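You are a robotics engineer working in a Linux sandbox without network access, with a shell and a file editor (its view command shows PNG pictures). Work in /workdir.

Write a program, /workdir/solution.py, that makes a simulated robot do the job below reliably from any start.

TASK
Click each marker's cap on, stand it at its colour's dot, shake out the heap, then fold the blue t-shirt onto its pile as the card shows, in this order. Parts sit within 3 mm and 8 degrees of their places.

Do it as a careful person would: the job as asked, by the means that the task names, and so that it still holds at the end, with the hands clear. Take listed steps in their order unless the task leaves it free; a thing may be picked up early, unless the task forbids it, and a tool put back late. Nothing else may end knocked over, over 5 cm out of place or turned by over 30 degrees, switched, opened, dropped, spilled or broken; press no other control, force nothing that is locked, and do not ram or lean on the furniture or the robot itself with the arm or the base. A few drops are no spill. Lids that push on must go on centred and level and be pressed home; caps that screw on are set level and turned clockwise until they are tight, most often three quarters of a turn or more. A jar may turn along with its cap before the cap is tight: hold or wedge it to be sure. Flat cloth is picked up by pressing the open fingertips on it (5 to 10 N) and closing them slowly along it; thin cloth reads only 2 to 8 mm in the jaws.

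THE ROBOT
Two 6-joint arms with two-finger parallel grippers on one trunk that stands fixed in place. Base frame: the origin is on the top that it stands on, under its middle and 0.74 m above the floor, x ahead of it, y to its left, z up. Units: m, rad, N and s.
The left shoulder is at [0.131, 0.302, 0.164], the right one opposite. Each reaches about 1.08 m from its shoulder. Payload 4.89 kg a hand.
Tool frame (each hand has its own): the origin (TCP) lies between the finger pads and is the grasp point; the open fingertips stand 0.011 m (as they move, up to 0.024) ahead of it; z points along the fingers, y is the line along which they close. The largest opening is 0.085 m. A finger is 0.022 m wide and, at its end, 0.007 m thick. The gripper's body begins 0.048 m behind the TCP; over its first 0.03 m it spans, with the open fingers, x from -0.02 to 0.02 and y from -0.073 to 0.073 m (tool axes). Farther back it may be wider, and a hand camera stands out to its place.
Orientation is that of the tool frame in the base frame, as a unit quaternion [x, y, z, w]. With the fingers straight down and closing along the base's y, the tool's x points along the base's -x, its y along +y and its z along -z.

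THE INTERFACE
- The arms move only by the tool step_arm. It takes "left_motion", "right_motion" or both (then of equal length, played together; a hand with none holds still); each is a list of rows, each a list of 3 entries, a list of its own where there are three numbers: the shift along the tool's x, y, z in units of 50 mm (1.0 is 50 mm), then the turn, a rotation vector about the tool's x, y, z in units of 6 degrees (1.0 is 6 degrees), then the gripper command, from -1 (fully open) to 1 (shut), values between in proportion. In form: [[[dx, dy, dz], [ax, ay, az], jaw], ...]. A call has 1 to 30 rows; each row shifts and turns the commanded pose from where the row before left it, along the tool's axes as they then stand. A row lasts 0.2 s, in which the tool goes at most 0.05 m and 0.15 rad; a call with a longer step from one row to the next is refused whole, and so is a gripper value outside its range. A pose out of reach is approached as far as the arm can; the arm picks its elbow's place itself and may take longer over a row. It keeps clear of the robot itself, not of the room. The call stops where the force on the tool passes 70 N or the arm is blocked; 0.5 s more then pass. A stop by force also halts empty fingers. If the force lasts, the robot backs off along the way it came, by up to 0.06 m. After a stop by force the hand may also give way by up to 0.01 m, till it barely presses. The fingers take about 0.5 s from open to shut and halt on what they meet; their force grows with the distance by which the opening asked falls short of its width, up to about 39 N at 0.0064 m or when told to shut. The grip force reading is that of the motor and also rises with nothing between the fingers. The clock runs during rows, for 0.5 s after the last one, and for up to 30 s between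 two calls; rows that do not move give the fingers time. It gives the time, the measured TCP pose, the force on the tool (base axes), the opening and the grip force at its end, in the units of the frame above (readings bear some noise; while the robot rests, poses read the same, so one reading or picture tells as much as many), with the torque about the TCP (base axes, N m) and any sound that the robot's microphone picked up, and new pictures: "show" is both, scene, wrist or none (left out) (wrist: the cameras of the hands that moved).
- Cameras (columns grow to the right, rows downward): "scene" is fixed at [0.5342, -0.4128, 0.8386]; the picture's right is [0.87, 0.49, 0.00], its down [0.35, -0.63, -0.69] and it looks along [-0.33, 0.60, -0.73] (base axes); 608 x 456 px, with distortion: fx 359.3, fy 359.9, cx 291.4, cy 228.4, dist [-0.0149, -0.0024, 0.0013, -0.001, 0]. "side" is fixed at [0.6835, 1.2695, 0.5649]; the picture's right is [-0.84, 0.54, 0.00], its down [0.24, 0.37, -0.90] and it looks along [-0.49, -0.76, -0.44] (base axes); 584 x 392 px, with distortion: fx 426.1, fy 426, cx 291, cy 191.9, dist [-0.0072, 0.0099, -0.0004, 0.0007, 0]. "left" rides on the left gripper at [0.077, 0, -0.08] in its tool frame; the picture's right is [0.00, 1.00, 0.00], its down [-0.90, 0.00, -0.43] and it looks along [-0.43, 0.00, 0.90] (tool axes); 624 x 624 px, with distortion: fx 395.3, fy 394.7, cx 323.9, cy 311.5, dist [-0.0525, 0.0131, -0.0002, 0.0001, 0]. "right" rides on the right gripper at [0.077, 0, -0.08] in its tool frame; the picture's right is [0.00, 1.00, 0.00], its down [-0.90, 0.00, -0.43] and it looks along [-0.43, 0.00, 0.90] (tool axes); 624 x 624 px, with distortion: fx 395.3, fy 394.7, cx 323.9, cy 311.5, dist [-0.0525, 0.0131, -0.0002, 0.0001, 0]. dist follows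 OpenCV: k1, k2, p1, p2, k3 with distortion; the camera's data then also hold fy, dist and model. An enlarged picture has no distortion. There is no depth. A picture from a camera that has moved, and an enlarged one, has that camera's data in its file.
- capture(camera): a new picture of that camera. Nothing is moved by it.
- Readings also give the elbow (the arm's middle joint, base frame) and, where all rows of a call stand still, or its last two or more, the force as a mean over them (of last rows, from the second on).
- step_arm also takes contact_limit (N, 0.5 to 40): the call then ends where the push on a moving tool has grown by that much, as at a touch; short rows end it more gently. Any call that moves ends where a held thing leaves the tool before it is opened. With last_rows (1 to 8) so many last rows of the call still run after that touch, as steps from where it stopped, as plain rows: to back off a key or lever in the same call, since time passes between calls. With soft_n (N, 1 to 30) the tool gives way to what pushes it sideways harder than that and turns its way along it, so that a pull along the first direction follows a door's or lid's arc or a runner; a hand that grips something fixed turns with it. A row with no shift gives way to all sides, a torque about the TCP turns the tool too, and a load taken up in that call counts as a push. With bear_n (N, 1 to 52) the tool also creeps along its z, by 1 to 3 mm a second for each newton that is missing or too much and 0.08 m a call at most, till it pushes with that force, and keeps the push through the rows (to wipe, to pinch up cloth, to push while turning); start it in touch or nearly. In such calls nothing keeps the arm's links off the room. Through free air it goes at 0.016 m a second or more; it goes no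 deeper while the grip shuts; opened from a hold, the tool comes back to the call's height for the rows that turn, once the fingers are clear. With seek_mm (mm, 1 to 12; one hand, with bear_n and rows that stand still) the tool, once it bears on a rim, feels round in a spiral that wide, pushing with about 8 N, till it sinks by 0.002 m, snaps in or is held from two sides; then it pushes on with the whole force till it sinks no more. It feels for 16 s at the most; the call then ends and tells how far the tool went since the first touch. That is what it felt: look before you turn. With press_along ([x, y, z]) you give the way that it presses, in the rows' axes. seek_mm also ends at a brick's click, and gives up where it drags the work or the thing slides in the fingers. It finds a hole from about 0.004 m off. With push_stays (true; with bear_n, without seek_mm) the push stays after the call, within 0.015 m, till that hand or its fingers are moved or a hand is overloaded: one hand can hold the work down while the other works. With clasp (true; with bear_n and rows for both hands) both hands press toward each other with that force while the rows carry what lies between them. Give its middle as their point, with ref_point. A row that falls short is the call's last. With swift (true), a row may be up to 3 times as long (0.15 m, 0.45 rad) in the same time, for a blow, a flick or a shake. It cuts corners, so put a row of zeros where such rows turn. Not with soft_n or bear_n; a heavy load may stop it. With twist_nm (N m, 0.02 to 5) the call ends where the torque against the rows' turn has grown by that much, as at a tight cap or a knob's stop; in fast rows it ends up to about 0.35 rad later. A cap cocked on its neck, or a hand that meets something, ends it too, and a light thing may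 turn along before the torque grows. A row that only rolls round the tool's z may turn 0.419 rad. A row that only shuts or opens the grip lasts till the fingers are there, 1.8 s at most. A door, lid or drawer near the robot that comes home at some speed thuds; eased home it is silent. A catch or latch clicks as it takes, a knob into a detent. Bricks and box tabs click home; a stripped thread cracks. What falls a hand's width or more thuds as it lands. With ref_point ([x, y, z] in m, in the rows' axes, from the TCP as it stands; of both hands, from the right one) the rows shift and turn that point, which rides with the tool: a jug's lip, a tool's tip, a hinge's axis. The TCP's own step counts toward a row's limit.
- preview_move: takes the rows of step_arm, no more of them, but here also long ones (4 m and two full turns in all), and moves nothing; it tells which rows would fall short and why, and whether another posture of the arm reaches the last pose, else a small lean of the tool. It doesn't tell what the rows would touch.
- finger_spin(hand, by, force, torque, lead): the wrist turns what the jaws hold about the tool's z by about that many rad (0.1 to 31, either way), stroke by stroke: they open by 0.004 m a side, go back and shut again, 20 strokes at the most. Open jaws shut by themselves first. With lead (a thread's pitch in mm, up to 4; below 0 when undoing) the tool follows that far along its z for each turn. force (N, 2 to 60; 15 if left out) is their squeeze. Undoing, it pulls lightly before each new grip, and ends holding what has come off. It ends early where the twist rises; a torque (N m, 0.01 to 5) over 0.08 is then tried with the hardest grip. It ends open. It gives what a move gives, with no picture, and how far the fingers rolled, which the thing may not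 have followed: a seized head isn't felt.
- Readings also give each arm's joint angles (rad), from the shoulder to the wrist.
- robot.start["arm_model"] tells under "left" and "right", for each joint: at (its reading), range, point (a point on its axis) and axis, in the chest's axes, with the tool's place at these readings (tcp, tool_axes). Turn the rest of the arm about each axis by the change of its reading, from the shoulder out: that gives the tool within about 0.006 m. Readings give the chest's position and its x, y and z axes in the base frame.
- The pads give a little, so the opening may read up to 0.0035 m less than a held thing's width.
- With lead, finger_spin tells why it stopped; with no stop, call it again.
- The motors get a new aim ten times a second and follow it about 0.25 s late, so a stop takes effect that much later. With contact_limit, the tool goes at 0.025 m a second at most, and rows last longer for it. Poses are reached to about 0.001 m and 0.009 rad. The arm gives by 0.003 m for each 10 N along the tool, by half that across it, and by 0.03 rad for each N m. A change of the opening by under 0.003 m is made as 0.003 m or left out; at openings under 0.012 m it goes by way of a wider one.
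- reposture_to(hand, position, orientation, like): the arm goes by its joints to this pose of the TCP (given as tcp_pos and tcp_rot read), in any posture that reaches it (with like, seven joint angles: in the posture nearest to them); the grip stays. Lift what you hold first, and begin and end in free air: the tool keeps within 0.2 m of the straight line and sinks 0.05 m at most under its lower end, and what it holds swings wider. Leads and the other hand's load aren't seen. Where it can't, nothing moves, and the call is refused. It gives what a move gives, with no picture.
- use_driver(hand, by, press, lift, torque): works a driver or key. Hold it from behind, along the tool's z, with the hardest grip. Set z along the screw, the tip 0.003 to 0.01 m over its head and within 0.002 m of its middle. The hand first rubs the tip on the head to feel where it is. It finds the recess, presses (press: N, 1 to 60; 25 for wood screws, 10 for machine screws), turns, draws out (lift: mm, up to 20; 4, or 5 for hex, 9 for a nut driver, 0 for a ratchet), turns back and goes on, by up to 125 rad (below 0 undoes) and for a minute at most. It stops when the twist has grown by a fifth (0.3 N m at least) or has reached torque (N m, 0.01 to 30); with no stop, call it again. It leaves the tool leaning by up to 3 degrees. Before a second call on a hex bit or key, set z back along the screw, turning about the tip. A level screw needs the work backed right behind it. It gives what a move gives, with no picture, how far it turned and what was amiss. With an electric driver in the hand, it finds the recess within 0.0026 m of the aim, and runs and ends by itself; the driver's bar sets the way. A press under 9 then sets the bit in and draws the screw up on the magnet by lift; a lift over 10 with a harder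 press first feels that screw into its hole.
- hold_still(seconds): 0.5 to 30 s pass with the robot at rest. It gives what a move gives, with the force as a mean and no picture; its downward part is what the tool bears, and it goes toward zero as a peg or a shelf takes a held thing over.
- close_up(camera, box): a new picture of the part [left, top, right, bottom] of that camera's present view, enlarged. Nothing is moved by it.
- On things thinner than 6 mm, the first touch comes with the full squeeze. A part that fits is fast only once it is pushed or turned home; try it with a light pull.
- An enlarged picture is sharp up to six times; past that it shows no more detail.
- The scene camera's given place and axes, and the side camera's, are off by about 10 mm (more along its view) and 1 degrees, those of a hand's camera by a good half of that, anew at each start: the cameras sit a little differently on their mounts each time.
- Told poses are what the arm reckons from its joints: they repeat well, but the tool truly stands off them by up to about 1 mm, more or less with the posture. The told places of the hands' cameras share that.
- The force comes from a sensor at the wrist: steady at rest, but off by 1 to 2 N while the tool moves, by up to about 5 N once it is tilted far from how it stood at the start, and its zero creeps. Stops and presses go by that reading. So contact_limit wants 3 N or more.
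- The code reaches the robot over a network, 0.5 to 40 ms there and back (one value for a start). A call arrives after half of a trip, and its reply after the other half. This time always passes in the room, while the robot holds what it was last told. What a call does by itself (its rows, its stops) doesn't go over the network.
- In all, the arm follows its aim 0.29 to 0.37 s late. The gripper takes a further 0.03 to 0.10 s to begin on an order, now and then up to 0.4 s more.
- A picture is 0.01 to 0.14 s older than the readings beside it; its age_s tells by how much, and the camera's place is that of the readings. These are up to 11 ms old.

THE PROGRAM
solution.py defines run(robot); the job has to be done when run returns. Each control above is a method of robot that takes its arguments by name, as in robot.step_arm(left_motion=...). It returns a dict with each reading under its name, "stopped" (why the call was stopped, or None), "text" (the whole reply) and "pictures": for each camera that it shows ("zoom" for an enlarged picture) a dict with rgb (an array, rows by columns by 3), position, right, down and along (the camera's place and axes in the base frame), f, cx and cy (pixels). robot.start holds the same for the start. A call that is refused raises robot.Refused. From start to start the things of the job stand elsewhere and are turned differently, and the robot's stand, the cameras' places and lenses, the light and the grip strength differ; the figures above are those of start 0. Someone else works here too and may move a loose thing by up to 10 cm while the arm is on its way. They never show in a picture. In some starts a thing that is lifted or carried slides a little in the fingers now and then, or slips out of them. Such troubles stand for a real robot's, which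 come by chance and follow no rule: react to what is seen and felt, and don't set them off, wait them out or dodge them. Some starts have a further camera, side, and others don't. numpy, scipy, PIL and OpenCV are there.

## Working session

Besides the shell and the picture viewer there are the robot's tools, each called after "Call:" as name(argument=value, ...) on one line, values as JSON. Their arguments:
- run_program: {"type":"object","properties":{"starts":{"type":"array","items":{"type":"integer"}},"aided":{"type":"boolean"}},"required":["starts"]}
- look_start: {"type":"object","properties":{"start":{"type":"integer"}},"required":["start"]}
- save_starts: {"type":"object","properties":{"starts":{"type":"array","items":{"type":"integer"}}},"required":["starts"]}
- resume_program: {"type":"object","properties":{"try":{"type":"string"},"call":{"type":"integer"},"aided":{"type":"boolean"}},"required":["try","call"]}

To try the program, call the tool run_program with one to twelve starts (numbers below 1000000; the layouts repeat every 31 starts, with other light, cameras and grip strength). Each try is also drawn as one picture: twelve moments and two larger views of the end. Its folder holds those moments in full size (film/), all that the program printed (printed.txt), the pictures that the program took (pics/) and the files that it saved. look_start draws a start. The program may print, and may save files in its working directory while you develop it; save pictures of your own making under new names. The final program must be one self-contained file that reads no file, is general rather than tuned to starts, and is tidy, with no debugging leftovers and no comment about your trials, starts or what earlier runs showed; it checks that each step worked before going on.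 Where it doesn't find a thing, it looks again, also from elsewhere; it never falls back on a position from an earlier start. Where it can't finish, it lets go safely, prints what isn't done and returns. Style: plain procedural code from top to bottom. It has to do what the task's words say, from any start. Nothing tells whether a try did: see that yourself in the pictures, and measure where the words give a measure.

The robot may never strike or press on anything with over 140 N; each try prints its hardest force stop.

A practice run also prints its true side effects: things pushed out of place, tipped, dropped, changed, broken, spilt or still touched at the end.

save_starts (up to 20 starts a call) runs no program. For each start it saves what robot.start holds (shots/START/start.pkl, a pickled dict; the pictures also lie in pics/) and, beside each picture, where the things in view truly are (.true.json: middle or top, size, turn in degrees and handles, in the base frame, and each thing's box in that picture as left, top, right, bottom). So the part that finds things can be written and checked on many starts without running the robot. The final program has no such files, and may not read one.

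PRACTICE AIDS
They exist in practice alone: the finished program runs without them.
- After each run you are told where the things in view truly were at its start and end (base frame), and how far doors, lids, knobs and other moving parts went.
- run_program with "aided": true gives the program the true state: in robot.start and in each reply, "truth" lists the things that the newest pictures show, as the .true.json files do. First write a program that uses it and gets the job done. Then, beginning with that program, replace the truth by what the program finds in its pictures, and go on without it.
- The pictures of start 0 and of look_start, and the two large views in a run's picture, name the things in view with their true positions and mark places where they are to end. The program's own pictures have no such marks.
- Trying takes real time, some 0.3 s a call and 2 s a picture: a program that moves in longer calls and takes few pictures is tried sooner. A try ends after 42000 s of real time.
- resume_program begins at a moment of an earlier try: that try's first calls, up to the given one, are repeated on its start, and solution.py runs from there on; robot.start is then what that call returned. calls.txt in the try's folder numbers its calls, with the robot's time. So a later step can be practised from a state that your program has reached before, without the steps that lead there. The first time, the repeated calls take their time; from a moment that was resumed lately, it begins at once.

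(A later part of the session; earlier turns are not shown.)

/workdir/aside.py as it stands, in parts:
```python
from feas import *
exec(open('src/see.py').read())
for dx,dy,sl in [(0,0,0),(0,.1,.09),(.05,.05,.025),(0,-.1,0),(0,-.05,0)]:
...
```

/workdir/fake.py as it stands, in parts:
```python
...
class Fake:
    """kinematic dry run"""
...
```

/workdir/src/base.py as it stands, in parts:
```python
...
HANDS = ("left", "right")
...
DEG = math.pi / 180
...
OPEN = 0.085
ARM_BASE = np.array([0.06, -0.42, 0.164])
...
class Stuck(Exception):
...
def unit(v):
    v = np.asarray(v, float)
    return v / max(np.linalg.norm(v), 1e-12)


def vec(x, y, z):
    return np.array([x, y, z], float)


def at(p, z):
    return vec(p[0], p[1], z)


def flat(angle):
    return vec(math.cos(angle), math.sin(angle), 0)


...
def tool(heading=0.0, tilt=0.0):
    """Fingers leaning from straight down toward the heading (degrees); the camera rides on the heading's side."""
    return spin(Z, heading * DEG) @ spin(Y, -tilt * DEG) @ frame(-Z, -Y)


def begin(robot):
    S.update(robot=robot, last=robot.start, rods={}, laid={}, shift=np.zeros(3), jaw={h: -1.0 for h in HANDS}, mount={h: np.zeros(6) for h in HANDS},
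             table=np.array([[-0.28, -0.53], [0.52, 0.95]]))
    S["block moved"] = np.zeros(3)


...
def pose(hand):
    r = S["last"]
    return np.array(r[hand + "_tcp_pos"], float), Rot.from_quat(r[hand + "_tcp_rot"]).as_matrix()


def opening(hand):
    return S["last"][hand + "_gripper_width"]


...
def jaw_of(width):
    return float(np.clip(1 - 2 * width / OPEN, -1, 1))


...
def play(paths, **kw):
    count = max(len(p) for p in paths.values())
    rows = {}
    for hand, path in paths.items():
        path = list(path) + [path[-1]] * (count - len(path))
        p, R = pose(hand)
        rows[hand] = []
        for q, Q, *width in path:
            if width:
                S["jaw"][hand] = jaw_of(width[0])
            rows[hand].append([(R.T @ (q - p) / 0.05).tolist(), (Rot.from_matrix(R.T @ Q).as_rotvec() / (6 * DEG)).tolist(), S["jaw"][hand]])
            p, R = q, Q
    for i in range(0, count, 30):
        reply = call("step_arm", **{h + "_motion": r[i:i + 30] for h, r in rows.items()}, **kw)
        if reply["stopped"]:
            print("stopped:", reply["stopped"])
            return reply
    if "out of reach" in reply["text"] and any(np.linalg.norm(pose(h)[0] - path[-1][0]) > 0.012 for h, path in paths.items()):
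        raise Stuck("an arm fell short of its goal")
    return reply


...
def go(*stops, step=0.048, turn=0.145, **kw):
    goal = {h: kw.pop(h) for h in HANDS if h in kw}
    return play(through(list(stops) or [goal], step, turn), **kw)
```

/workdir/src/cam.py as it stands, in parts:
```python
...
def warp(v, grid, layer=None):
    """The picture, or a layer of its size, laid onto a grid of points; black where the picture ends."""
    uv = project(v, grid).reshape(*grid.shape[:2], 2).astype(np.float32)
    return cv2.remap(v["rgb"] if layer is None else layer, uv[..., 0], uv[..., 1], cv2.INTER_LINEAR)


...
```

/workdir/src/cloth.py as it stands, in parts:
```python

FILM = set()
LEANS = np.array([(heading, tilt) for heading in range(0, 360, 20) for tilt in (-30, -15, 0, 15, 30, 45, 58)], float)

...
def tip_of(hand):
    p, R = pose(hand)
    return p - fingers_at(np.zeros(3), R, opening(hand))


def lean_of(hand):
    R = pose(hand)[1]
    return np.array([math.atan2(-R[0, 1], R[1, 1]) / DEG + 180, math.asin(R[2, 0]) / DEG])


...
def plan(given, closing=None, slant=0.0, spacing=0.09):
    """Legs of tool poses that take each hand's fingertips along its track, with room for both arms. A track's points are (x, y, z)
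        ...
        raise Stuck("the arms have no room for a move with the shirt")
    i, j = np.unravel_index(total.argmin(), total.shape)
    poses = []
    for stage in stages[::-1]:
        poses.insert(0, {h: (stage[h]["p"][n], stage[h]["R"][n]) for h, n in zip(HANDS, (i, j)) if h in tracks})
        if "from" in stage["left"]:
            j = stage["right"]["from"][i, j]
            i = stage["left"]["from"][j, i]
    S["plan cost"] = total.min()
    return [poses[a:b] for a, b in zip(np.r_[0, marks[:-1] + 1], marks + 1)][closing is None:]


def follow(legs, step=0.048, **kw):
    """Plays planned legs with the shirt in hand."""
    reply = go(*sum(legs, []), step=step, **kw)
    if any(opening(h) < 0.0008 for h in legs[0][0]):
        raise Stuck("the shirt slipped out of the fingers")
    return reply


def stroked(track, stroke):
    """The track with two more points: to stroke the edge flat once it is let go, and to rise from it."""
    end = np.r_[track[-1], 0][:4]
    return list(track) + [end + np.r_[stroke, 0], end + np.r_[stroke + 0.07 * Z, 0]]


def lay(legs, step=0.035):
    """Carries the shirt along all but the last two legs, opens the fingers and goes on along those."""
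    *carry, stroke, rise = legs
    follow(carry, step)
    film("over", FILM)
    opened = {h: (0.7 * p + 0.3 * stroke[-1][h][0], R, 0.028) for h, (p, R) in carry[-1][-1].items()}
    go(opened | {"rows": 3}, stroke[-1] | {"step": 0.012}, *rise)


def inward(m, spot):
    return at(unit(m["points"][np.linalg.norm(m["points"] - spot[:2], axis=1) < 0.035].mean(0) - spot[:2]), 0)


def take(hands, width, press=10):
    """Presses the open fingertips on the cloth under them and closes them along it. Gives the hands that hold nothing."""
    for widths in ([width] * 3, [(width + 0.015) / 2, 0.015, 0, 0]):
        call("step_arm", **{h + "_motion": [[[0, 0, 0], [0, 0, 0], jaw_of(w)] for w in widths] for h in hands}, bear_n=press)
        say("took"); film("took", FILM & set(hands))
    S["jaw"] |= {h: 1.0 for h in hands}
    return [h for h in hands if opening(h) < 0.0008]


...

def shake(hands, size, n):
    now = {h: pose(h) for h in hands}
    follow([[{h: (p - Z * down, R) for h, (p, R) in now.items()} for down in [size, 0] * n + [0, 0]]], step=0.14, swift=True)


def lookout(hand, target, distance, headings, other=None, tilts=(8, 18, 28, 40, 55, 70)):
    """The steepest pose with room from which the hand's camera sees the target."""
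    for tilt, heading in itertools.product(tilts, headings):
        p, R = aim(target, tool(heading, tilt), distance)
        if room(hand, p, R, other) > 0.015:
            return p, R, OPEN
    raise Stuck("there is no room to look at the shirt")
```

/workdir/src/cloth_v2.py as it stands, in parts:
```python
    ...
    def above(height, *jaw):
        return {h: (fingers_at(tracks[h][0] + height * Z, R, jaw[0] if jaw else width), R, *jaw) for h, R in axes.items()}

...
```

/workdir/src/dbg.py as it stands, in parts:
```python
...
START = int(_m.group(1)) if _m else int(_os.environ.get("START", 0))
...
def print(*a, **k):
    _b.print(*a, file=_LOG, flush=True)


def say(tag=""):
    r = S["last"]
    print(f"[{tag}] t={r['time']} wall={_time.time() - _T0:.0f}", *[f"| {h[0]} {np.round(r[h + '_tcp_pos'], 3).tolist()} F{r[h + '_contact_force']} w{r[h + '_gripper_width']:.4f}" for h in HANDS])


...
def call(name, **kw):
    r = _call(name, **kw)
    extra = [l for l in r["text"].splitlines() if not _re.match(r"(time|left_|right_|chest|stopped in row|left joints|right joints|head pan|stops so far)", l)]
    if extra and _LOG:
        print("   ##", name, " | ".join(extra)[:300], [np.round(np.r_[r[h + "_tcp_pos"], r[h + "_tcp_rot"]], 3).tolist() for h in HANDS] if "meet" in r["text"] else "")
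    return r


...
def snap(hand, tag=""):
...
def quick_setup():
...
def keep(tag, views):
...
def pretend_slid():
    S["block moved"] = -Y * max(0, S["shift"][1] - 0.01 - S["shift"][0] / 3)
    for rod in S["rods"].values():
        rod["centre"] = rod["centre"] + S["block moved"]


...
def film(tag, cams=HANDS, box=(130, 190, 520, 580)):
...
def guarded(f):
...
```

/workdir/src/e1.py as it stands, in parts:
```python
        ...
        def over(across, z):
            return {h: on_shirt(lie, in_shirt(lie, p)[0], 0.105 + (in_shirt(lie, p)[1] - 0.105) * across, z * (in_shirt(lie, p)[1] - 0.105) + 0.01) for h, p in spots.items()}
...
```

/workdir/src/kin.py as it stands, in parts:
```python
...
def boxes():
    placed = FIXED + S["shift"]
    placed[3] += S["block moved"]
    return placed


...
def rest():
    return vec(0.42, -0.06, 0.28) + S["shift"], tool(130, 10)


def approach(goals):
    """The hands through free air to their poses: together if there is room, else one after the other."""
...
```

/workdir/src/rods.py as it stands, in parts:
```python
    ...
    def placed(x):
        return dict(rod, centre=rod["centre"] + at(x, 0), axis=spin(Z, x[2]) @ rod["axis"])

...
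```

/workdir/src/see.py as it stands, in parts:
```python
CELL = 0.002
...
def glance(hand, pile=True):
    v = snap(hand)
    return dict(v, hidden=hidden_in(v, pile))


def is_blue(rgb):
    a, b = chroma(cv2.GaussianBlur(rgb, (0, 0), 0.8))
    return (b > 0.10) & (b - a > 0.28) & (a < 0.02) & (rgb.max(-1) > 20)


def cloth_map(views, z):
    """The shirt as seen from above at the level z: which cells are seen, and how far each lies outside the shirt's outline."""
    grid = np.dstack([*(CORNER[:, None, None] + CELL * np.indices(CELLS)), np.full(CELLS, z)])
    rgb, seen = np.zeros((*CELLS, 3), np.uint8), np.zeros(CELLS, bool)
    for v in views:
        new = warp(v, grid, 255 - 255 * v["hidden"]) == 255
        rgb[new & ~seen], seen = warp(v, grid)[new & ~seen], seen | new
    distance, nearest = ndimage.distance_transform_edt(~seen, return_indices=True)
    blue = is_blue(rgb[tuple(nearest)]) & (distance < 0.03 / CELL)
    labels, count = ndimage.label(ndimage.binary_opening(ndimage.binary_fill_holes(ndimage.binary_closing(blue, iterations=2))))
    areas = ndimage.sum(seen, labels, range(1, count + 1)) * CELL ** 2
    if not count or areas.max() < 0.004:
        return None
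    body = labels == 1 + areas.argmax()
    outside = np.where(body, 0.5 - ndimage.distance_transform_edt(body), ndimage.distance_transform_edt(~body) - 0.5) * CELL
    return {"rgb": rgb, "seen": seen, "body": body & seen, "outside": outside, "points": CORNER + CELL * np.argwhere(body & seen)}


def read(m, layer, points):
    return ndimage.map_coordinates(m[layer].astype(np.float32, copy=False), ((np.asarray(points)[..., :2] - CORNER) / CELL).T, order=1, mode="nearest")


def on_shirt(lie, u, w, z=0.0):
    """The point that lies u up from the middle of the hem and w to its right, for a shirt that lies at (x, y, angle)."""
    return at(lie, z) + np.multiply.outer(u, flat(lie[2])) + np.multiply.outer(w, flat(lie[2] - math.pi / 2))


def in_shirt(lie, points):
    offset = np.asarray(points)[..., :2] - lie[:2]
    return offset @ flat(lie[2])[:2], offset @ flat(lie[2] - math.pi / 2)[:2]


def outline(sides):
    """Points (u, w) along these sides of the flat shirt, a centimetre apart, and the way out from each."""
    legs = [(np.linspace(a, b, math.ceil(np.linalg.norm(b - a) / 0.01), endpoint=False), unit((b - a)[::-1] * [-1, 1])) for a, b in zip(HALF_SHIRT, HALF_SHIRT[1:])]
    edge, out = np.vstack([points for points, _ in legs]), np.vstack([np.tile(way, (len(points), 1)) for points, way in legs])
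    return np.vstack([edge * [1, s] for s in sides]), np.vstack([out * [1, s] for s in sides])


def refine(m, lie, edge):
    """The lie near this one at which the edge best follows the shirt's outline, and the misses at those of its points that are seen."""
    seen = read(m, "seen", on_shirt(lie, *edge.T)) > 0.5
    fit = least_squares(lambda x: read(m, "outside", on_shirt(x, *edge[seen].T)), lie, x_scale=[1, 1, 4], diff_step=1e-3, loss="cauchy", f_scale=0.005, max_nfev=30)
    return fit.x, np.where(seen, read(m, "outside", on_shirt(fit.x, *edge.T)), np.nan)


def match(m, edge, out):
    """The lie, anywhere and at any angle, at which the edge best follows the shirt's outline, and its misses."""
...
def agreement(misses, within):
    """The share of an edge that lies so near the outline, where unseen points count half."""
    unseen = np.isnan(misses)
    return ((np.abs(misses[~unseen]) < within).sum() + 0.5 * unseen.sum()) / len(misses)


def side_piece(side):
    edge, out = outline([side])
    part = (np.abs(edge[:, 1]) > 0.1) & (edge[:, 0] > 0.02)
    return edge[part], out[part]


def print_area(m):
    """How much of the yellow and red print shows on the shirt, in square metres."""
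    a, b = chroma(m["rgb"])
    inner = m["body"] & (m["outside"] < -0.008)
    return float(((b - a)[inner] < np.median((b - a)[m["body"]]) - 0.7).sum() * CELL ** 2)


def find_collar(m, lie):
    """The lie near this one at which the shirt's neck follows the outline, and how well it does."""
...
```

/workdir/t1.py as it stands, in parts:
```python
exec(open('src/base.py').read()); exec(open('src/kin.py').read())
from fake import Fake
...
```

```bash
cd /workdir && cp src/cloth.py src/cloth_v3.py && python - <<'EOF'
s=open('src/base.py').read()
s=s.replace('''        if reply["stopped"]:
            print("stopped:", reply["stopped"])
            return reply
''','''        if reply["stopped"] and "contact_limit" in kw:
            return reply
        if reply["stopped"]:
            raise Stuck("a move was stopped: " + reply["stopped"])
''')
s=s.replace('''    S["block moved"] = np.zeros(3)
''','''    S["block moved"], S["pile moved"] = np.zeros((2, 3))
''')
open('src/base.py','w').write(s)
s=open('src/kin.py').read()
s=s.replace('''    placed[3] += S["block moved"]
''','''    placed[3] += S["block moved"]
    placed[4] += S["pile moved"]
''')
open('src/kin.py','w').write(s)

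s=open('src/cloth.py').read()
s=s.replace('FILM = set()\n','FILM = set()  #D\n').replace('    S["plan cost"] = total.min()\n','    S["plan cost"] = total.min()  #D\n').replace('    film("over", FILM)\n','    film("over", FILM)  #D\n')
old=s[s.index('def take('):s.index('def shake(')]
new='''def take(hands, width):
    """Presses the open fingertips on the cloth under them and closes them along it."""
    for widths in ([width] * 3, [(width + 0.015) / 2, 0.015, 0, 0]):
        call("step_arm", **{h + "_motion": [[[0, 0, 0], [0, 0, 0], jaw_of(w)] for w in widths] for h in hands}, bear_n=10)
        film("took", FILM & set(hands))  #D
    S["jaw"] |= {h: 1.0 for h in hands}


def pinch(m, tracks, closing=None, width=0.024, layers=2):
    """Pinches so many layers at the cloth's edge, at the first point of each hand's track, and farther in if it gets too few. The hand leans
    so that its outer finger reaches the table while the inner one presses on the stack. Gives the legs that are planned from there on."""
    closing = closing or {h: -inward(m, t[0]) for h, t in tracks.items()}
    hover, down, *legs = plan({h: [t[0] + 0.07 * Z] + t for h, t in tracks.items()}, closing, (layers - 2) * 0.001 / width)
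    approach({h: (p, R, width) for h, (p, R) in hover[0].items()})
    hands = list(tracks)
    for farther in (0, 0.004, 0.009):
        poses = {h: (down[-1][h][0] + farther * inward(m, tracks[h][0]), down[-1][h][1]) for h in hands}
        go(*({h: (p + above / R[2, 2] * R[:, 2], R, width + farther) for h, (p, R) in poses.items()} | {"step": step} for above, step in [(0.025, 0.035), (0.011, 0.008)]))
        take(hands, width + farther)
        say("pinch " + " ".join(f"{h[0]}{lean_of(h).round()}" for h in tracks) + f" cost {S['plan cost']:.0f}")  #D
        hands = [h for h in hands if opening(h) < (layers - 1.2) * LAYER]
        if not hands:
            return legs
    raise Stuck("the fingers didn't get hold of the shirt")


'''
s=s.replace(old,new).replace('LEANS = np.array(','LAYER = 0.0008\nLEANS = np.array(').replace('opening(h) < 0.0008 for h in legs','opening(h) < LAYER for h in legs')
open('src/cloth.py','w').write(s)

s=open('src/see.py').read()
s=s.replace('''def cloth_map(views, z):
    """The shirt as seen from above at the level z: which cells are seen, and how far each lies outside the shirt's outline."""''','''def cloth_map(views, z, limit=np.inf):
    """The shirt as seen from above at the level z, up to a limit in y: which cells are seen, and how far each lies outside its outline."""''')
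s=s.replace('& (distance < 0.03 / CELL)\n','& (distance < 0.03 / CELL) & (grid[..., 1] < limit)\n')
open('src/see.py','w').write(s)
EOF
cat > src/shirt.py <<'EOF'


ASIDE = (vec(-0.1, 0.9, 0.3), tool(250, 0), OPEN)
HALF_WIDTH, CREASE, NECK = 0.089, 0.235, 0.476
PILE, PILE_HALF = vec(0.35, 0.081, 0.05), np.array([0.122, 0.1075])


def inspect(z=0.003):
    """The shirt on the table, seen by both hands' cameras."""
    approach({"left": lookout("left", vec(0.31, 0.53, 0) + S["shift"], 0.62, (270, 300, 240, 330), rest()), "right": (*rest(), OPEN)})
    views = [glance("left")]
    approach({"left": ASIDE, "right": lookout("right", vec(0.31, 0.38, 0) + S["shift"], 0.48, (100, 120, 80, 140), ASIDE)})
    views.append(glance("right"))
    keep(S.get("tag", "table"), views)  #D
    m = cloth_map(views, z)
    if m is None:
        raise Stuck("the shirt isn't on the table")
    return m


def inspect_pile(z):
    """The pile, and what lies on it, from straight above."""
    approach({"left": ASIDE, "right": lookout("right", PILE + S["shift"] + S["pile moved"], 0.40, (120, 140, 100, 160), ASIDE, (15, 25, 40))})
    views = [glance("right", False)]
    keep("pile" if z > 0.05 else "bare", views)  #D
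    m = cloth_map(views, z, boxes()[0, 1, 1] + 0.4 * (z - PILE[2]) + 0.01)
    if m is None:
        raise Stuck("the pile isn't found")
    return m


def find_pile():
    """The pile's middle and the way in which its collars point."""
    (x, y), _, angle = cv2.minAreaRect((inspect_pile(0.047)["points"] * 1000).astype(np.float32))
    S["pile"] = vec(x / 1000, y / 1000, (135 + (angle + 45) % 90) * DEG)
    S["pile moved"] = at(S["pile"] - PILE - S["shift"], 0)
    print("pile", S["pile moved"], S["pile"][2] / DEG, _)  #D


def ways(lie):
    """The directions up the shirt and to its right."""
    return flat(lie[2]), flat(lie[2] - math.pi / 2)


def on_table(spot):
    return np.minimum(spot, at(S["table"][1] - 0.012, 0))


def edge_at(m, point, way, depth=0.004):
    """The spot so deep inside the shirt's outline on a line through the point, on the side to which the way leads."""
    points = at(point, 0) + np.arange(-0.06, 0.06, 0.001)[:, None] * way
    inside = np.flatnonzero(read(m, "outside", points) < 0)
    if not len(inside):
        raise Stuck("the shirt's edge isn't where it should be")
    return points[inside[-1]] - depth * way


def corner_at(m, point, way, within):
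    """The point of the shirt near this one that lies farthest along a way."""
    near = m["points"][np.linalg.norm(m["points"] - point[:2], axis=1) < within]
    if not len(near):
        raise Stuck("the shirt's corner isn't where it should be")
    return at(near[(near @ way[:2]).argmax()], 0)


def end_hold(m, way):
    end = corner_at(m, X, way, np.inf)
    return on_table(end + 0.008 * inward(m, end))


def hem_hold(m, lie, side):
    up, out = ways(lie)[0], side * ways(lie)[1]
    return on_table(edge_at(m, corner_at(m, on_shirt(lie, 0, 0.17 * side), out - up, 0.1) + 0.016 * up, out))


def cuff_hold(m, lie, side, u):
    """A spot on the cuff, so far up the shirt, and the way out from it."""
    out = on_shirt((0, 0, lie[2]), -0.575, 0.818 * side)
    return on_table(edge_at(m, on_shirt(lie, u, side * (0.21 + 0.7 * (u - 0.268))), out)), out


def release(width, hands=HANDS):
    go({h: (*pose(h), width) for h in hands} | {"rows": 3}, {h: (pose(h)[0] - 0.06 * pose(h)[1][:, 2], pose(h)[1]) for h in hands} | {"step": 0.025})


def hanging_length():
    """How far the shirt hangs down from the left hand."""
    top = tip_of("left")
    approach({"right": lookout("right", at(top, 0.3), 0.5, (90, 75, 105), None, (80, 70, 60))})
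    v = glance("right")
    keep("hang", [v])  #D
    heights, across = np.arange(top[2] - 0.15, 0.03, -0.004), unit(np.cross(top - v["place"], Z))
    grid = at(top, 0) + heights[:, None, None] * Z + np.arange(-0.16, 0.16, 0.004)[:, None] * across
    labels, count = ndimage.label(ndimage.binary_opening(is_blue(warp(v, grid)) & (warp(v, grid, v["hidden"]) == 0), iterations=2))
    if not count:
        raise Stuck("the shirt doesn't hang from the hand")
    return top[2] - heights[(labels == 1 + np.bincount(labels.ravel())[1:].argmax()).any(1)].min()


def over_the_edge(span, z):
    edge, y = S["table"][1, 0], max(0.24, 0.26 + S["shift"][1])
    return {"right": vec(edge + 0.04, y, z), "left": vec(edge + 0.02, y + span, z)}


def shake_out(m, spot, closing=None):
    """Shakes the shirt from this spot, takes its lowest corner with the right hand, shakes it between both and draws it onto the table."""
    edge, dy = S["table"][1, 0], max(S["shift"][1], 0)
    tail, way = vec(edge - 0.15, 0.31 + dy, 0), flat(110 * DEG)
    follow(pinch(m, {"left": [spot, at(spot, 0.3), at((spot + tail) / 2 + 0.08 * X, 0.6), at(tail + 0.07 * way, 0.66)]}, closing, 0.03))
    shake(["left"], 0.10, 3)
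    length = hanging_length()
    follow(plan({"left": [at(tail, length + 0.02), at(tail + 0.10 * way, length - 0.06), at(tail + 0.40 * way, max(0.05, length - 0.33))]}))
    approach({"right": lookout("right", tail + 0.08 * way, 0.35, (90, 110, 70))})
    views = [glance("right")]
    keep("tail", views)  #D
    m = cloth_map(views, 0.005)
    if m is None:
        raise Stuck("the shirt's lower end isn't seen")
    spot = end_hold(m, -way)
    slack = over_the_edge(length - 0.04, 0.37)
    pinch(m, {"right": [spot, at(spot, 0.22), slack["right"]]})
    follow(plan({h: [at(tip_of(h), max(0.22, tip_of(h)[2] + 0.05)), slack[h]] for h in HANDS}))
    follow(plan({"right": [slack["right"]], "left": [slack["left"] + 0.2 * Y]}), step=0.005, contact_limit=3)
    span = np.linalg.norm(tip_of("left") - tip_of("right")) - 0.012
    print("length", length, "span", span)  #D
    follow(plan({h: [p] for h, p in over_the_edge(span, 0.37).items()}))
    shake(HANDS, 0.09, 2)
    end = vec(edge - 0.18 + 0.27 * dy, 0.29 + 0.8 * dy, 0)
    rights = [over_the_edge(span, 0.14)["right"], at(end + 0.10 * X, 0.07), at(end, 0.012)]
    follow(plan({"right": rights, "left": [r + span * flat(angle * DEG) for r, angle in zip(rights, (93, 113, 134 + 45 * dy))]}))
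    release(0.03)


def best_lie():
    """Where the spread shirt fits best between the board, the left arm's foot and the table's edges."""
    edge = outline([1, -1])[0]

    def space(lie):
        points = on_shirt(lie, *edge.T)
        (x, y), near = S["table"][1] - points[:, :2].max(0), points[:, 1].min() - boxes()[0, 1, 1]
        foot = np.hypot(points[:, 0] - ARM_BASE[0], points[:, 1] + ARM_BASE[1]).min() - 0.075
        return min(foot, (x + 0.035) / 2, (y + 0.07) / 3, near - 0.005, 0.015) - 0.01 * lie[1]

    return max((vec(S["table"][1, 0] - 0.008 - 0.17 * math.sin(angle * DEG), y, angle * DEG) for angle in range(92, 108, 2) for y in np.arange(0.24, 0.42, 0.01)), key=space)


def spread(m, lie, side):
    """Lifts the shirt by the hem corner and the sleeve of this side, shakes it and draws it flat over the table's front edge.
    Taken by its outer side, the shirt is turned over."""
    goal = best_lie()
    up, out = ways(goal)
    (cuff, off_cuff), front, end = cuff_hold(m, lie, side, 0.345), over_the_edge(0, 0.37)["right"], on_shirt(goal, 0.012, -0.162)
    stops = [(front, flat(93 * DEG), 90), (at(front, 0.14), flat(95 * DEG), 90), (at(end + 0.33 * out, 0.10), up, 60), (at(end + 0.2 * out, 0.06), up, 25),
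             (at(end + 0.06 * out, 0.035), up, 8), (at(end, 0.007), up, 0)]
    tracks, turn = {}, (goal[2] - lie[2]) / DEG
    for hand, spot, far, turned in [("right", hem_hold(m, lie, side), 0, turn), ("left", cuff, 1, turn + V["flip turn"] * (side > 0))]:
        points = [np.r_[p + far * (0.365 * along + 0.075 * (math.sin(slope * DEG) * Z - math.cos(slope * DEG) * out)), turned * min(1, (k + 1) / 3)]
                  for k, (p, along, slope) in enumerate(stops)]
        tracks[hand] = [spot, at(spot, 0.22)] + stroked(points, -0.03 * out)
    legs = pinch(m, tracks, {"right": side * ways(lie)[1], "left": off_cuff})
    follow(legs[:2])
    shake(HANDS, 0.09, 2)
    lay(legs[2:], 0.048)


def find_shirt():
    """The shirt wherever it lies, a spot by which to lift it if it isn't on the table, and the way in which to pinch it there."""
    if not S.get("lifted"):
        for x, y, heading in [(0.02, 0.95, 200), (0.2, 0.95, 160), (-0.1, 0.95, 240)]:
            approach({"left": lookout("left", vec(x, y, -0.04) + S["shift"], 0.38, (heading, heading + 30, heading - 30), rest()), "right": (*rest(), OPEN)})
            views = [glance("left")]
            keep("heap", views)  #D
            m = cloth_map(views, -0.03)
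            if m and m["points"][:, 1].mean() > S["table"][1, 1] + 0.03:
                way = flat(S["dice"].uniform(165, 200) * DEG)
                return m, at(edge_at(m, at(m["points"].mean(0), 0) + 0.09 * way, way, 0.008), -0.04)
    return inspect(), None


def lay_open():
    """Shakes and spreads the shirt till it lies flat and face down. Gives its map and its lie."""
    m, spot = find_shirt()
    for _ in range(V["rounds"]):
        if spot is None:
            lie, misses = match(m, *outline([1, -1]))
            face_up = print_area(m) > 0.0004
            sides = {side: match(m, *side_piece(side)) for side in ((1, -1) if face_up else (-1, 1))}
            print("open", lie, best_lie(), f"{agreement(misses, 0.012):.2f} print {print_area(m) * 1e4:.1f}", *[f"| {s} {l[2] / DEG:.0f} {agreement(e, 0.008):.2f}" for s, (l, e) in sides.items()])  #D
            sides = {side: lie for side, (lie, misses) in sides.items() if agreement(misses, 0.008) > 0.65 and abs(lie[2] / DEG - 100) < 45}
            if len(sides) == 2 and not face_up and agreement(misses, 0.012) > 0.82 and abs(lie[2] / DEG - 100) < 15:
                return m, lie
        if spot is None and sides:
            side = next(iter(sides))
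            spread(m, sides[side], side)
            S["tag"] = "flat"  #D
        else:
            shake_out(m, end_hold(m, flat(S["dice"].uniform(260, 300) * DEG)) if spot is None else spot)
            S["tag"] = "diag"  #D
        m, spot = inspect(), None
    raise Stuck("the shirt doesn't lie flat")


def checked(m, lie, edge, what):
    """The lie near this one at which the shirt has this outline."""
    lie, misses = refine(m, lie, edge)
    print("check", what, lie, f"{agreement(misses, 0.008):.2f} {agreement(misses, 0.015):.2f} {np.nanmin(misses):.3f} {np.nanmax(misses):.3f}")  #D
    if agreement(misses, 0.015) < V["least"]:
        raise Stuck(what + " isn't straight")
    return lie


def fold_side(m, lie, side):
    """Folds this side of the shirt, with its sleeve, onto the back; the inner side comes first."""
    up, out = ways(lie)[0], side * ways(lie)[1]
    (cuff, off_cuff), tracks = cuff_hold(m, lie, side, 0.33), {}
    for hand, spot, crease, turn, pull, stroke in [("right", hem_hold(m, lie, side), HALF_WIDTH, 0, -0.004, -out),
                                                   ("left", cuff, HALF_WIDTH - 0.008 * (side > 0), 70 * side, 0.008, off_cuff - 2 * (off_cuff @ out) * out)]:
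        flap = side * in_shirt(lie, spot)[1] - crease
        arc = [np.r_[spot - across * flap * out + pull * up + (0.007 * across + high * flap) * Z, turn * across / 2] for across, high in [(1, 0.92), (2, 0)]]
        tracks[hand] = [spot] + stroked(arc, 0.03 * stroke)
    lay(pinch(m, tracks, {"right": out, "left": off_cuff}), 0.025)
    S["tag"] = "one" if side < 0 else "strip"  #D
    m = inspect(0.005)
    return m, checked(m, lie, np.clip(outline([1, -1])[0], [-1, -HALF_WIDTH], [1, HALF_WIDTH if side > 0 else 1]), "a side's fold")


def fold_hem(m, lie):
    """Draws the strip toward the robot by its hem corners, till both hands reach its collar, and folds the hem up to that."""
    up, out = ways(lie)
    sides = {"right": -1, "left": 1}
    closing = {h: unit(s * out - up) for h, s in sides.items()}
    spots = {h: corner_at(m, on_shirt(lie, 0, s * HALF_WIDTH), closing[h], 0.06) - 0.012 * closing[h] for h, s in sides.items()}
    half = np.linalg.norm(spots["left"] - spots["right"]) / 2
    drawn = np.r_[on_shirt((S["table"][1, 0] - 0.105, boxes()[0, 1, 1] + 0.035, 100 * DEG), -CREASE, 0)[:2], 100 * DEG]

    def tracks(steps):
        return {h: [np.r_[on_shirt(drawn, u, s * half, z), -s * turn] for u, z, turn in steps] for h, s in sides.items()}

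    whole = tracks([(0.22, 0.06, 0), (0.06, 0.13, 0), (0.14, 0.21, 18), (0.26, 0.21, 45), (0.37, 0.10, 80), (0.425, 0.025, 90)])
    follow(pinch(m, {h: [spots[h]] + whole[h] for h in HANDS}, closing, 0.03, V["hem layers"])[:4], 0.035)
    views = [glance(h) for h in HANDS]
    keep("dragged", views)  #D
    m = cloth_map(views, 0.003)
    seen, miss = find_collar(m, drawn) if m else (drawn, 1)
    print("dragged", drawn, seen, miss)  #D
    drawn = seen if miss < 0.003 else drawn
    follow(plan(tracks([(0.37, 0.10, 35), (0.425, 0.025, 45)])), 0.03)
    release(0.04)
    S["tag"] = "half"  #D
    m = inspect(0.01)
    edge = [(u, s * (HALF_WIDTH + 0.005)) for u in np.arange(0.25, 0.44, 0.01) for s in (1, -1)] + [(CREASE, w) for w in np.arange(-0.08, 0.081, 0.01)]
    return m, checked(m, drawn, np.array(edge), "the hem's fold")


def put_on_pile(m, lie):
    """Lifts the folded shirt by its inner edge, turns it and lays it face up on the pile."""
    find_pile()
    out, pile, length = ways(lie)[1], S["pile"], in_shirt(lie, m["points"])[0].max() - CREASE
    print("length", length)  #D
    if not 0.22 < length < 0.285:
        raise Stuck("the folded shirt has the wrong length")
    spots = {h: edge_at(m, on_shirt(lie, CREASE + u, -HALF_WIDTH), -out, 0.014) for h, u in (("left", 0.175), ("right", 0.025))}
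    span, turn, tracks = np.linalg.norm(spots["left"] - spots["right"]), (pile[2] - lie[2]) / DEG, {}
    for (hand, spot), s in zip(spots.items(), (1, 0)):
        turning = np.r_[on_shirt(pile, -0.08, 0.19, 0.32) + (s - 0.5) * span * flat((lie[2] + pile[2]) / 2), turn / 2]
        laying = [np.r_[on_shirt(pile, 0.027 - length / 2 + s * span, w, PILE[2] + z), turn] for w, z in [(-0.145, 0.26), (-0.145, 0.205), (-0.08, 0.18), (0.005, 0.105), (0.087, 0.022)]]
        tracks[hand] = [spot + 0.002 * Z, at(spot + 0.07 * out, 0.14), at(spot + 0.10 * out, 0.3), turning] + stroked(laying, 0.02 * ways(pile)[1])
    legs = pinch(m, tracks, {h: -out for h in HANDS}, 0.046, 8)
    follow(legs[:4], 0.035)
    lay(legs[4:], 0.025)
    m = inspect_pile(0.062)
    u, w = in_shirt(pile, m["points"])
    print("on pile", np.array([u.min(), u.max(), w.min(), w.max()]), print_area(m) * 1e4)  #D
    oblique()  #D
    if np.abs(u).max() > PILE_HALF[0] + 0.02 or np.abs(w).max() > PILE_HALF[1] + 0.02 or print_area(m) < 0.0004:
        raise Stuck("the shirt doesn't lie neatly on the pile")


def fold_shirt():
    find_pile()
    m, lie = lay_open()
    for side in (-1, 1):
        m, lie = fold_side(m, lie, side)
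    put_on_pile(*fold_hem(m, lie))
EOF
cat >> src/dbg.py <<'EOF'


def oblique():
    approach({"right": lookout("right", vec(0.35, 0.081, 0.06) + S["shift"], 0.36, (100, 120, 80), ASIDE, (65, 55))})
    v = snap("right")
    if _LOG:
        cv2.imwrite("oblique.png", v["rgb"][:, :, ::-1])
EOF
cat > src/b1.py <<'EOF'


def run(robot):
    global V
    begin(robot)
    V = {"flip turn": 70 * (START % 2), "rounds": 5, "least": 0.5, "hem layers": 4}
    S["dice"] = np.random.default_rng(START)
    def job():
        quick_setup()
        pretend_slid()
        fold_shirt()
    guarded(job)
EOF
cat > dry2.py <<'EOF'
"""kinematic dry run of the cloth steps with drawn maps"""
import sys, os, numpy as np, traceback, cv2
from fake import Fake
np.set_printoptions(precision=3,suppress=True,linewidth=200)
for n in sys.argv[1:]:
    os.environ['START']=n
    G={}
    exec(open('solution.py').read(),G)
    f=Fake(int(n)%31,G); f.thick=0.007
    tags=[]
    G['keep']=lambda tag,views: tags.append(tag)
    G['film']=lambda *a: None
    G['say']=lambda t='': print('!!',tags[-1],t) if t.startswith('pinch') else None
    G['print']=lambda *a: print('!!',*a) if a[0] in ('CRASH','open') else None
    G['print_area']=lambda m: 0.001*(tags[-1] in ('diag','pile') or (os.environ.get('FLIP') and tags.count('flat')==1) or 0)
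    def cloth_map(views,z,limit=0,G=G,tags=tags):
        S=G['S']; sh=S['shift']; tag=tags[-1]; H=G['HALF_SHIRT']; full=np.vstack([H,(H*[1,-1])[::-1]]); lie=G['best_lie'](); W=G['HALF_WIDTH']
        if tag=='heap': poly=np.array([(-.04,.87),(.14,.92),(.13,1.04),(-0.02,1.01)])+sh[:2]+[float(os.environ.get('HX',0)),0]
        elif tag=='tail': poly=np.array([(.47,.05),(.4,.3),(.25,.3),(.38,.04)])+[sh[0],max(.31,.31+sh[1])]
        elif tag in('pile','bare'): poly=np.array([(-1,-1),(1,-1),(1,1),(-1,1)])*[.122,.1075]+[.35,.081]+sh[:2]
        else:
            if tag=='diag': lie=np.array([.174+sh[0]+.27*max(sh[1],0),max(.29,.27+sh[1])+.03,1.36+max(sh[1],0)]); full=np.vstack([H[1:],(H*[1,-1])[:4:-1]])
            if tag=='one': full=np.clip(full,[-1,-W],[1,1])
            if tag in('strip','dragged'): full=np.clip(full,[-1,-W],[1,W])
            if tag=='half': full=np.clip(full,[.235,-W],[1,W])
            if tag in('half','dragged'): lie=np.r_[G['on_shirt']((S['table'][1,0]-0.105,0.248+sh[1],1.745),-0.235,0)[:2],1.745]
            poly=G['on_shirt'](lie,*full.T)[:,:2]
        body=np.zeros(G['CELLS'],np.uint8); cv2.fillPoly(body,[((poly-G['CORNER'])/0.002)[:,::-1].round().astype(np.int32)],1); body=body>0
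        nd=G['ndimage']
        return dict(rgb=np.zeros((*body.shape,3),np.uint8),seen=np.ones_like(body),body=body,points=G['CORNER']+0.002*np.argwhere(body),outside=np.where(body,.5-nd.distance_transform_edt(body),nd.distance_transform_edt(~body)-.5)*.002)
    G['cloth_map']=cloth_map
    def hl(G=G):
        G['approach']({"right": G['lookout']("right", G['at'](G['tip_of']('left'), 0.3), 0.5, (90, 75, 105), None, (80, 70, 60))}); return 0.38
    G['hanging_length']=hl
    print('!! start',n)
    G['run'](f)
    print('!! time',f.r['time'])
EOF
./mk.sh base.py kin.py cam.py dbg.py rods.py markers.py cloth.py see.py shirt.py b1.py && time python dry2.py 1 4 3 13 29 | cut -c1-260
```

```text
!! start 1
!! heap pinch l[262.  -0.] cost 1
!! tail pinch r[236.   0.] cost 2
!! open [0.175 0.321 1.357] [0.347 0.34  1.815] 0.52 print 10.0 | 1 78 1.00 | -1 111 0.54
!! diag pinch r[258.  -0.] l[223.  -0.] cost 6
!! open [0.348 0.34  1.817] [0.347 0.34  1.815] 1.00 print 0.0 | -1 104 1.00 | 1 104 1.00
!! flat pinch r[104.  30.] l[319.  45.] cost 32
!! one pinch r[284. -15.] l[69. -0.] cost 3
!! strip pinch l[239.  15.] r[149.  30.] cost 21
!! bare pinch l[ 80. -27.] r[280. -15.] cost 12
!! time 234.4
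!! start 4
!! heap pinch l[262.   0.] cost 1
!! tail pinch r[236. -30.] cost 9
!! open [0.202 0.401 1.458] [0.349 0.38  1.85 ] 0.52 print 10.0 | 1 84 1.00 | -1 118 0.54
!! diag pinch r[84. 30.] l[229.  -0.] cost 33
!! open [0.349 0.38  1.851] [0.349 0.38  1.85 ] 1.00 print 0.0 | -1 106 1.00 | 1 106 1.00
!! flat pinch r[106.  30.] l[341.  45.] cost 54
!! one pinch r[106.  30.] l[71.  0.] cost 6
!! strip pinch l[241.  15.] r[151.  15.] cost 44
!! bare pinch l[141.  10.] r[280. -15.] cost 29
!! time 220.7
!! start 3
!! heap pinch l[261.  -0.] cost 1
!! tail pinch r[236. -15.] cost 3
!! open [0.239 0.351 1.407] [0.399 0.33  1.85 ] 0.52 print 10.0 | 1 81 1.00 | -1 222 0.52
!! diag pinch r[81.  0.] l[226.  -0.] cost 10
!! open [0.399 0.33  1.851] [0.399 0.33  1.85 ] 1.00 print 0.0 | -1 106 1.00 | 1 106 1.00
!! flat pinch r[106.  15.] l[301.  45.] cost 20
!! one pinch r[106.  30.] l[71.  0.] cost 5
!! strip pinch l[241.  15.] r[151.  -0.] cost 15
!! bare pinch l[100. -15.] r[280.   0.] cost 9
!! time 202.6
!! start 13
!! heap pinch l[262.  -0.] cost 1
!! tail pinch r[236.  -0.] cost 1
!! open [0.175 0.321 1.357] [0.345 0.27  1.745] 0.52 print 10.0 | 1 78 1.00 | -1 111 0.54
!! diag pinch r[258.  -0.] l[223.   0.] cost 6
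!! open [0.345 0.27  1.747] [0.345 0.27  1.745] 1.00 print 0.0 | -1 100 1.00 | 1 100 1.00
!! flat pinch r[100.  15.] l[295.  45.] cost 23
!! one pinch r[100.  -0.] l[65. -0.] cost 5
!! call 58 (21 rows) close {('left', 'other'): (0.003, 19)} {'left': [0.42, 0.29, 0.1]}
!! strip pinch l[235.  15.] r[145.  15.] cost 4
!! bare pinch l[100.  15.] r[280. -15.] cost 5
!! time 227.8
!! start 29
!! heap pinch l[262.   0.] cost 1
!! tail pinch r[236.   0.] cost 1
!! open [0.175 0.321 1.357] [0.346 0.31  1.78 ] 0.52 print 10.0 | 1 78 1.00 | -1 111 0.54
!! diag pinch r[258.  -0.] l[223.  -0.] cost 5
!! open [0.346 0.31  1.782] [0.346 0.31  1.78 ] 1.00 print 0.0 | -1 102 1.00 | 1 102 1.00
!! flat pinch r[102.  15.] l[317.  45.] cost 23
!! one pinch r[282. -15.] l[67. -0.] cost 4
!! strip pinch l[237.  15.] r[147.  15.] cost 12
!! bare pinch l[121.  12.] r[280. -15.] cost 9
!! time 232.6
real	1m2.413s
user	1m0.807s
sys	0m0.446s
```

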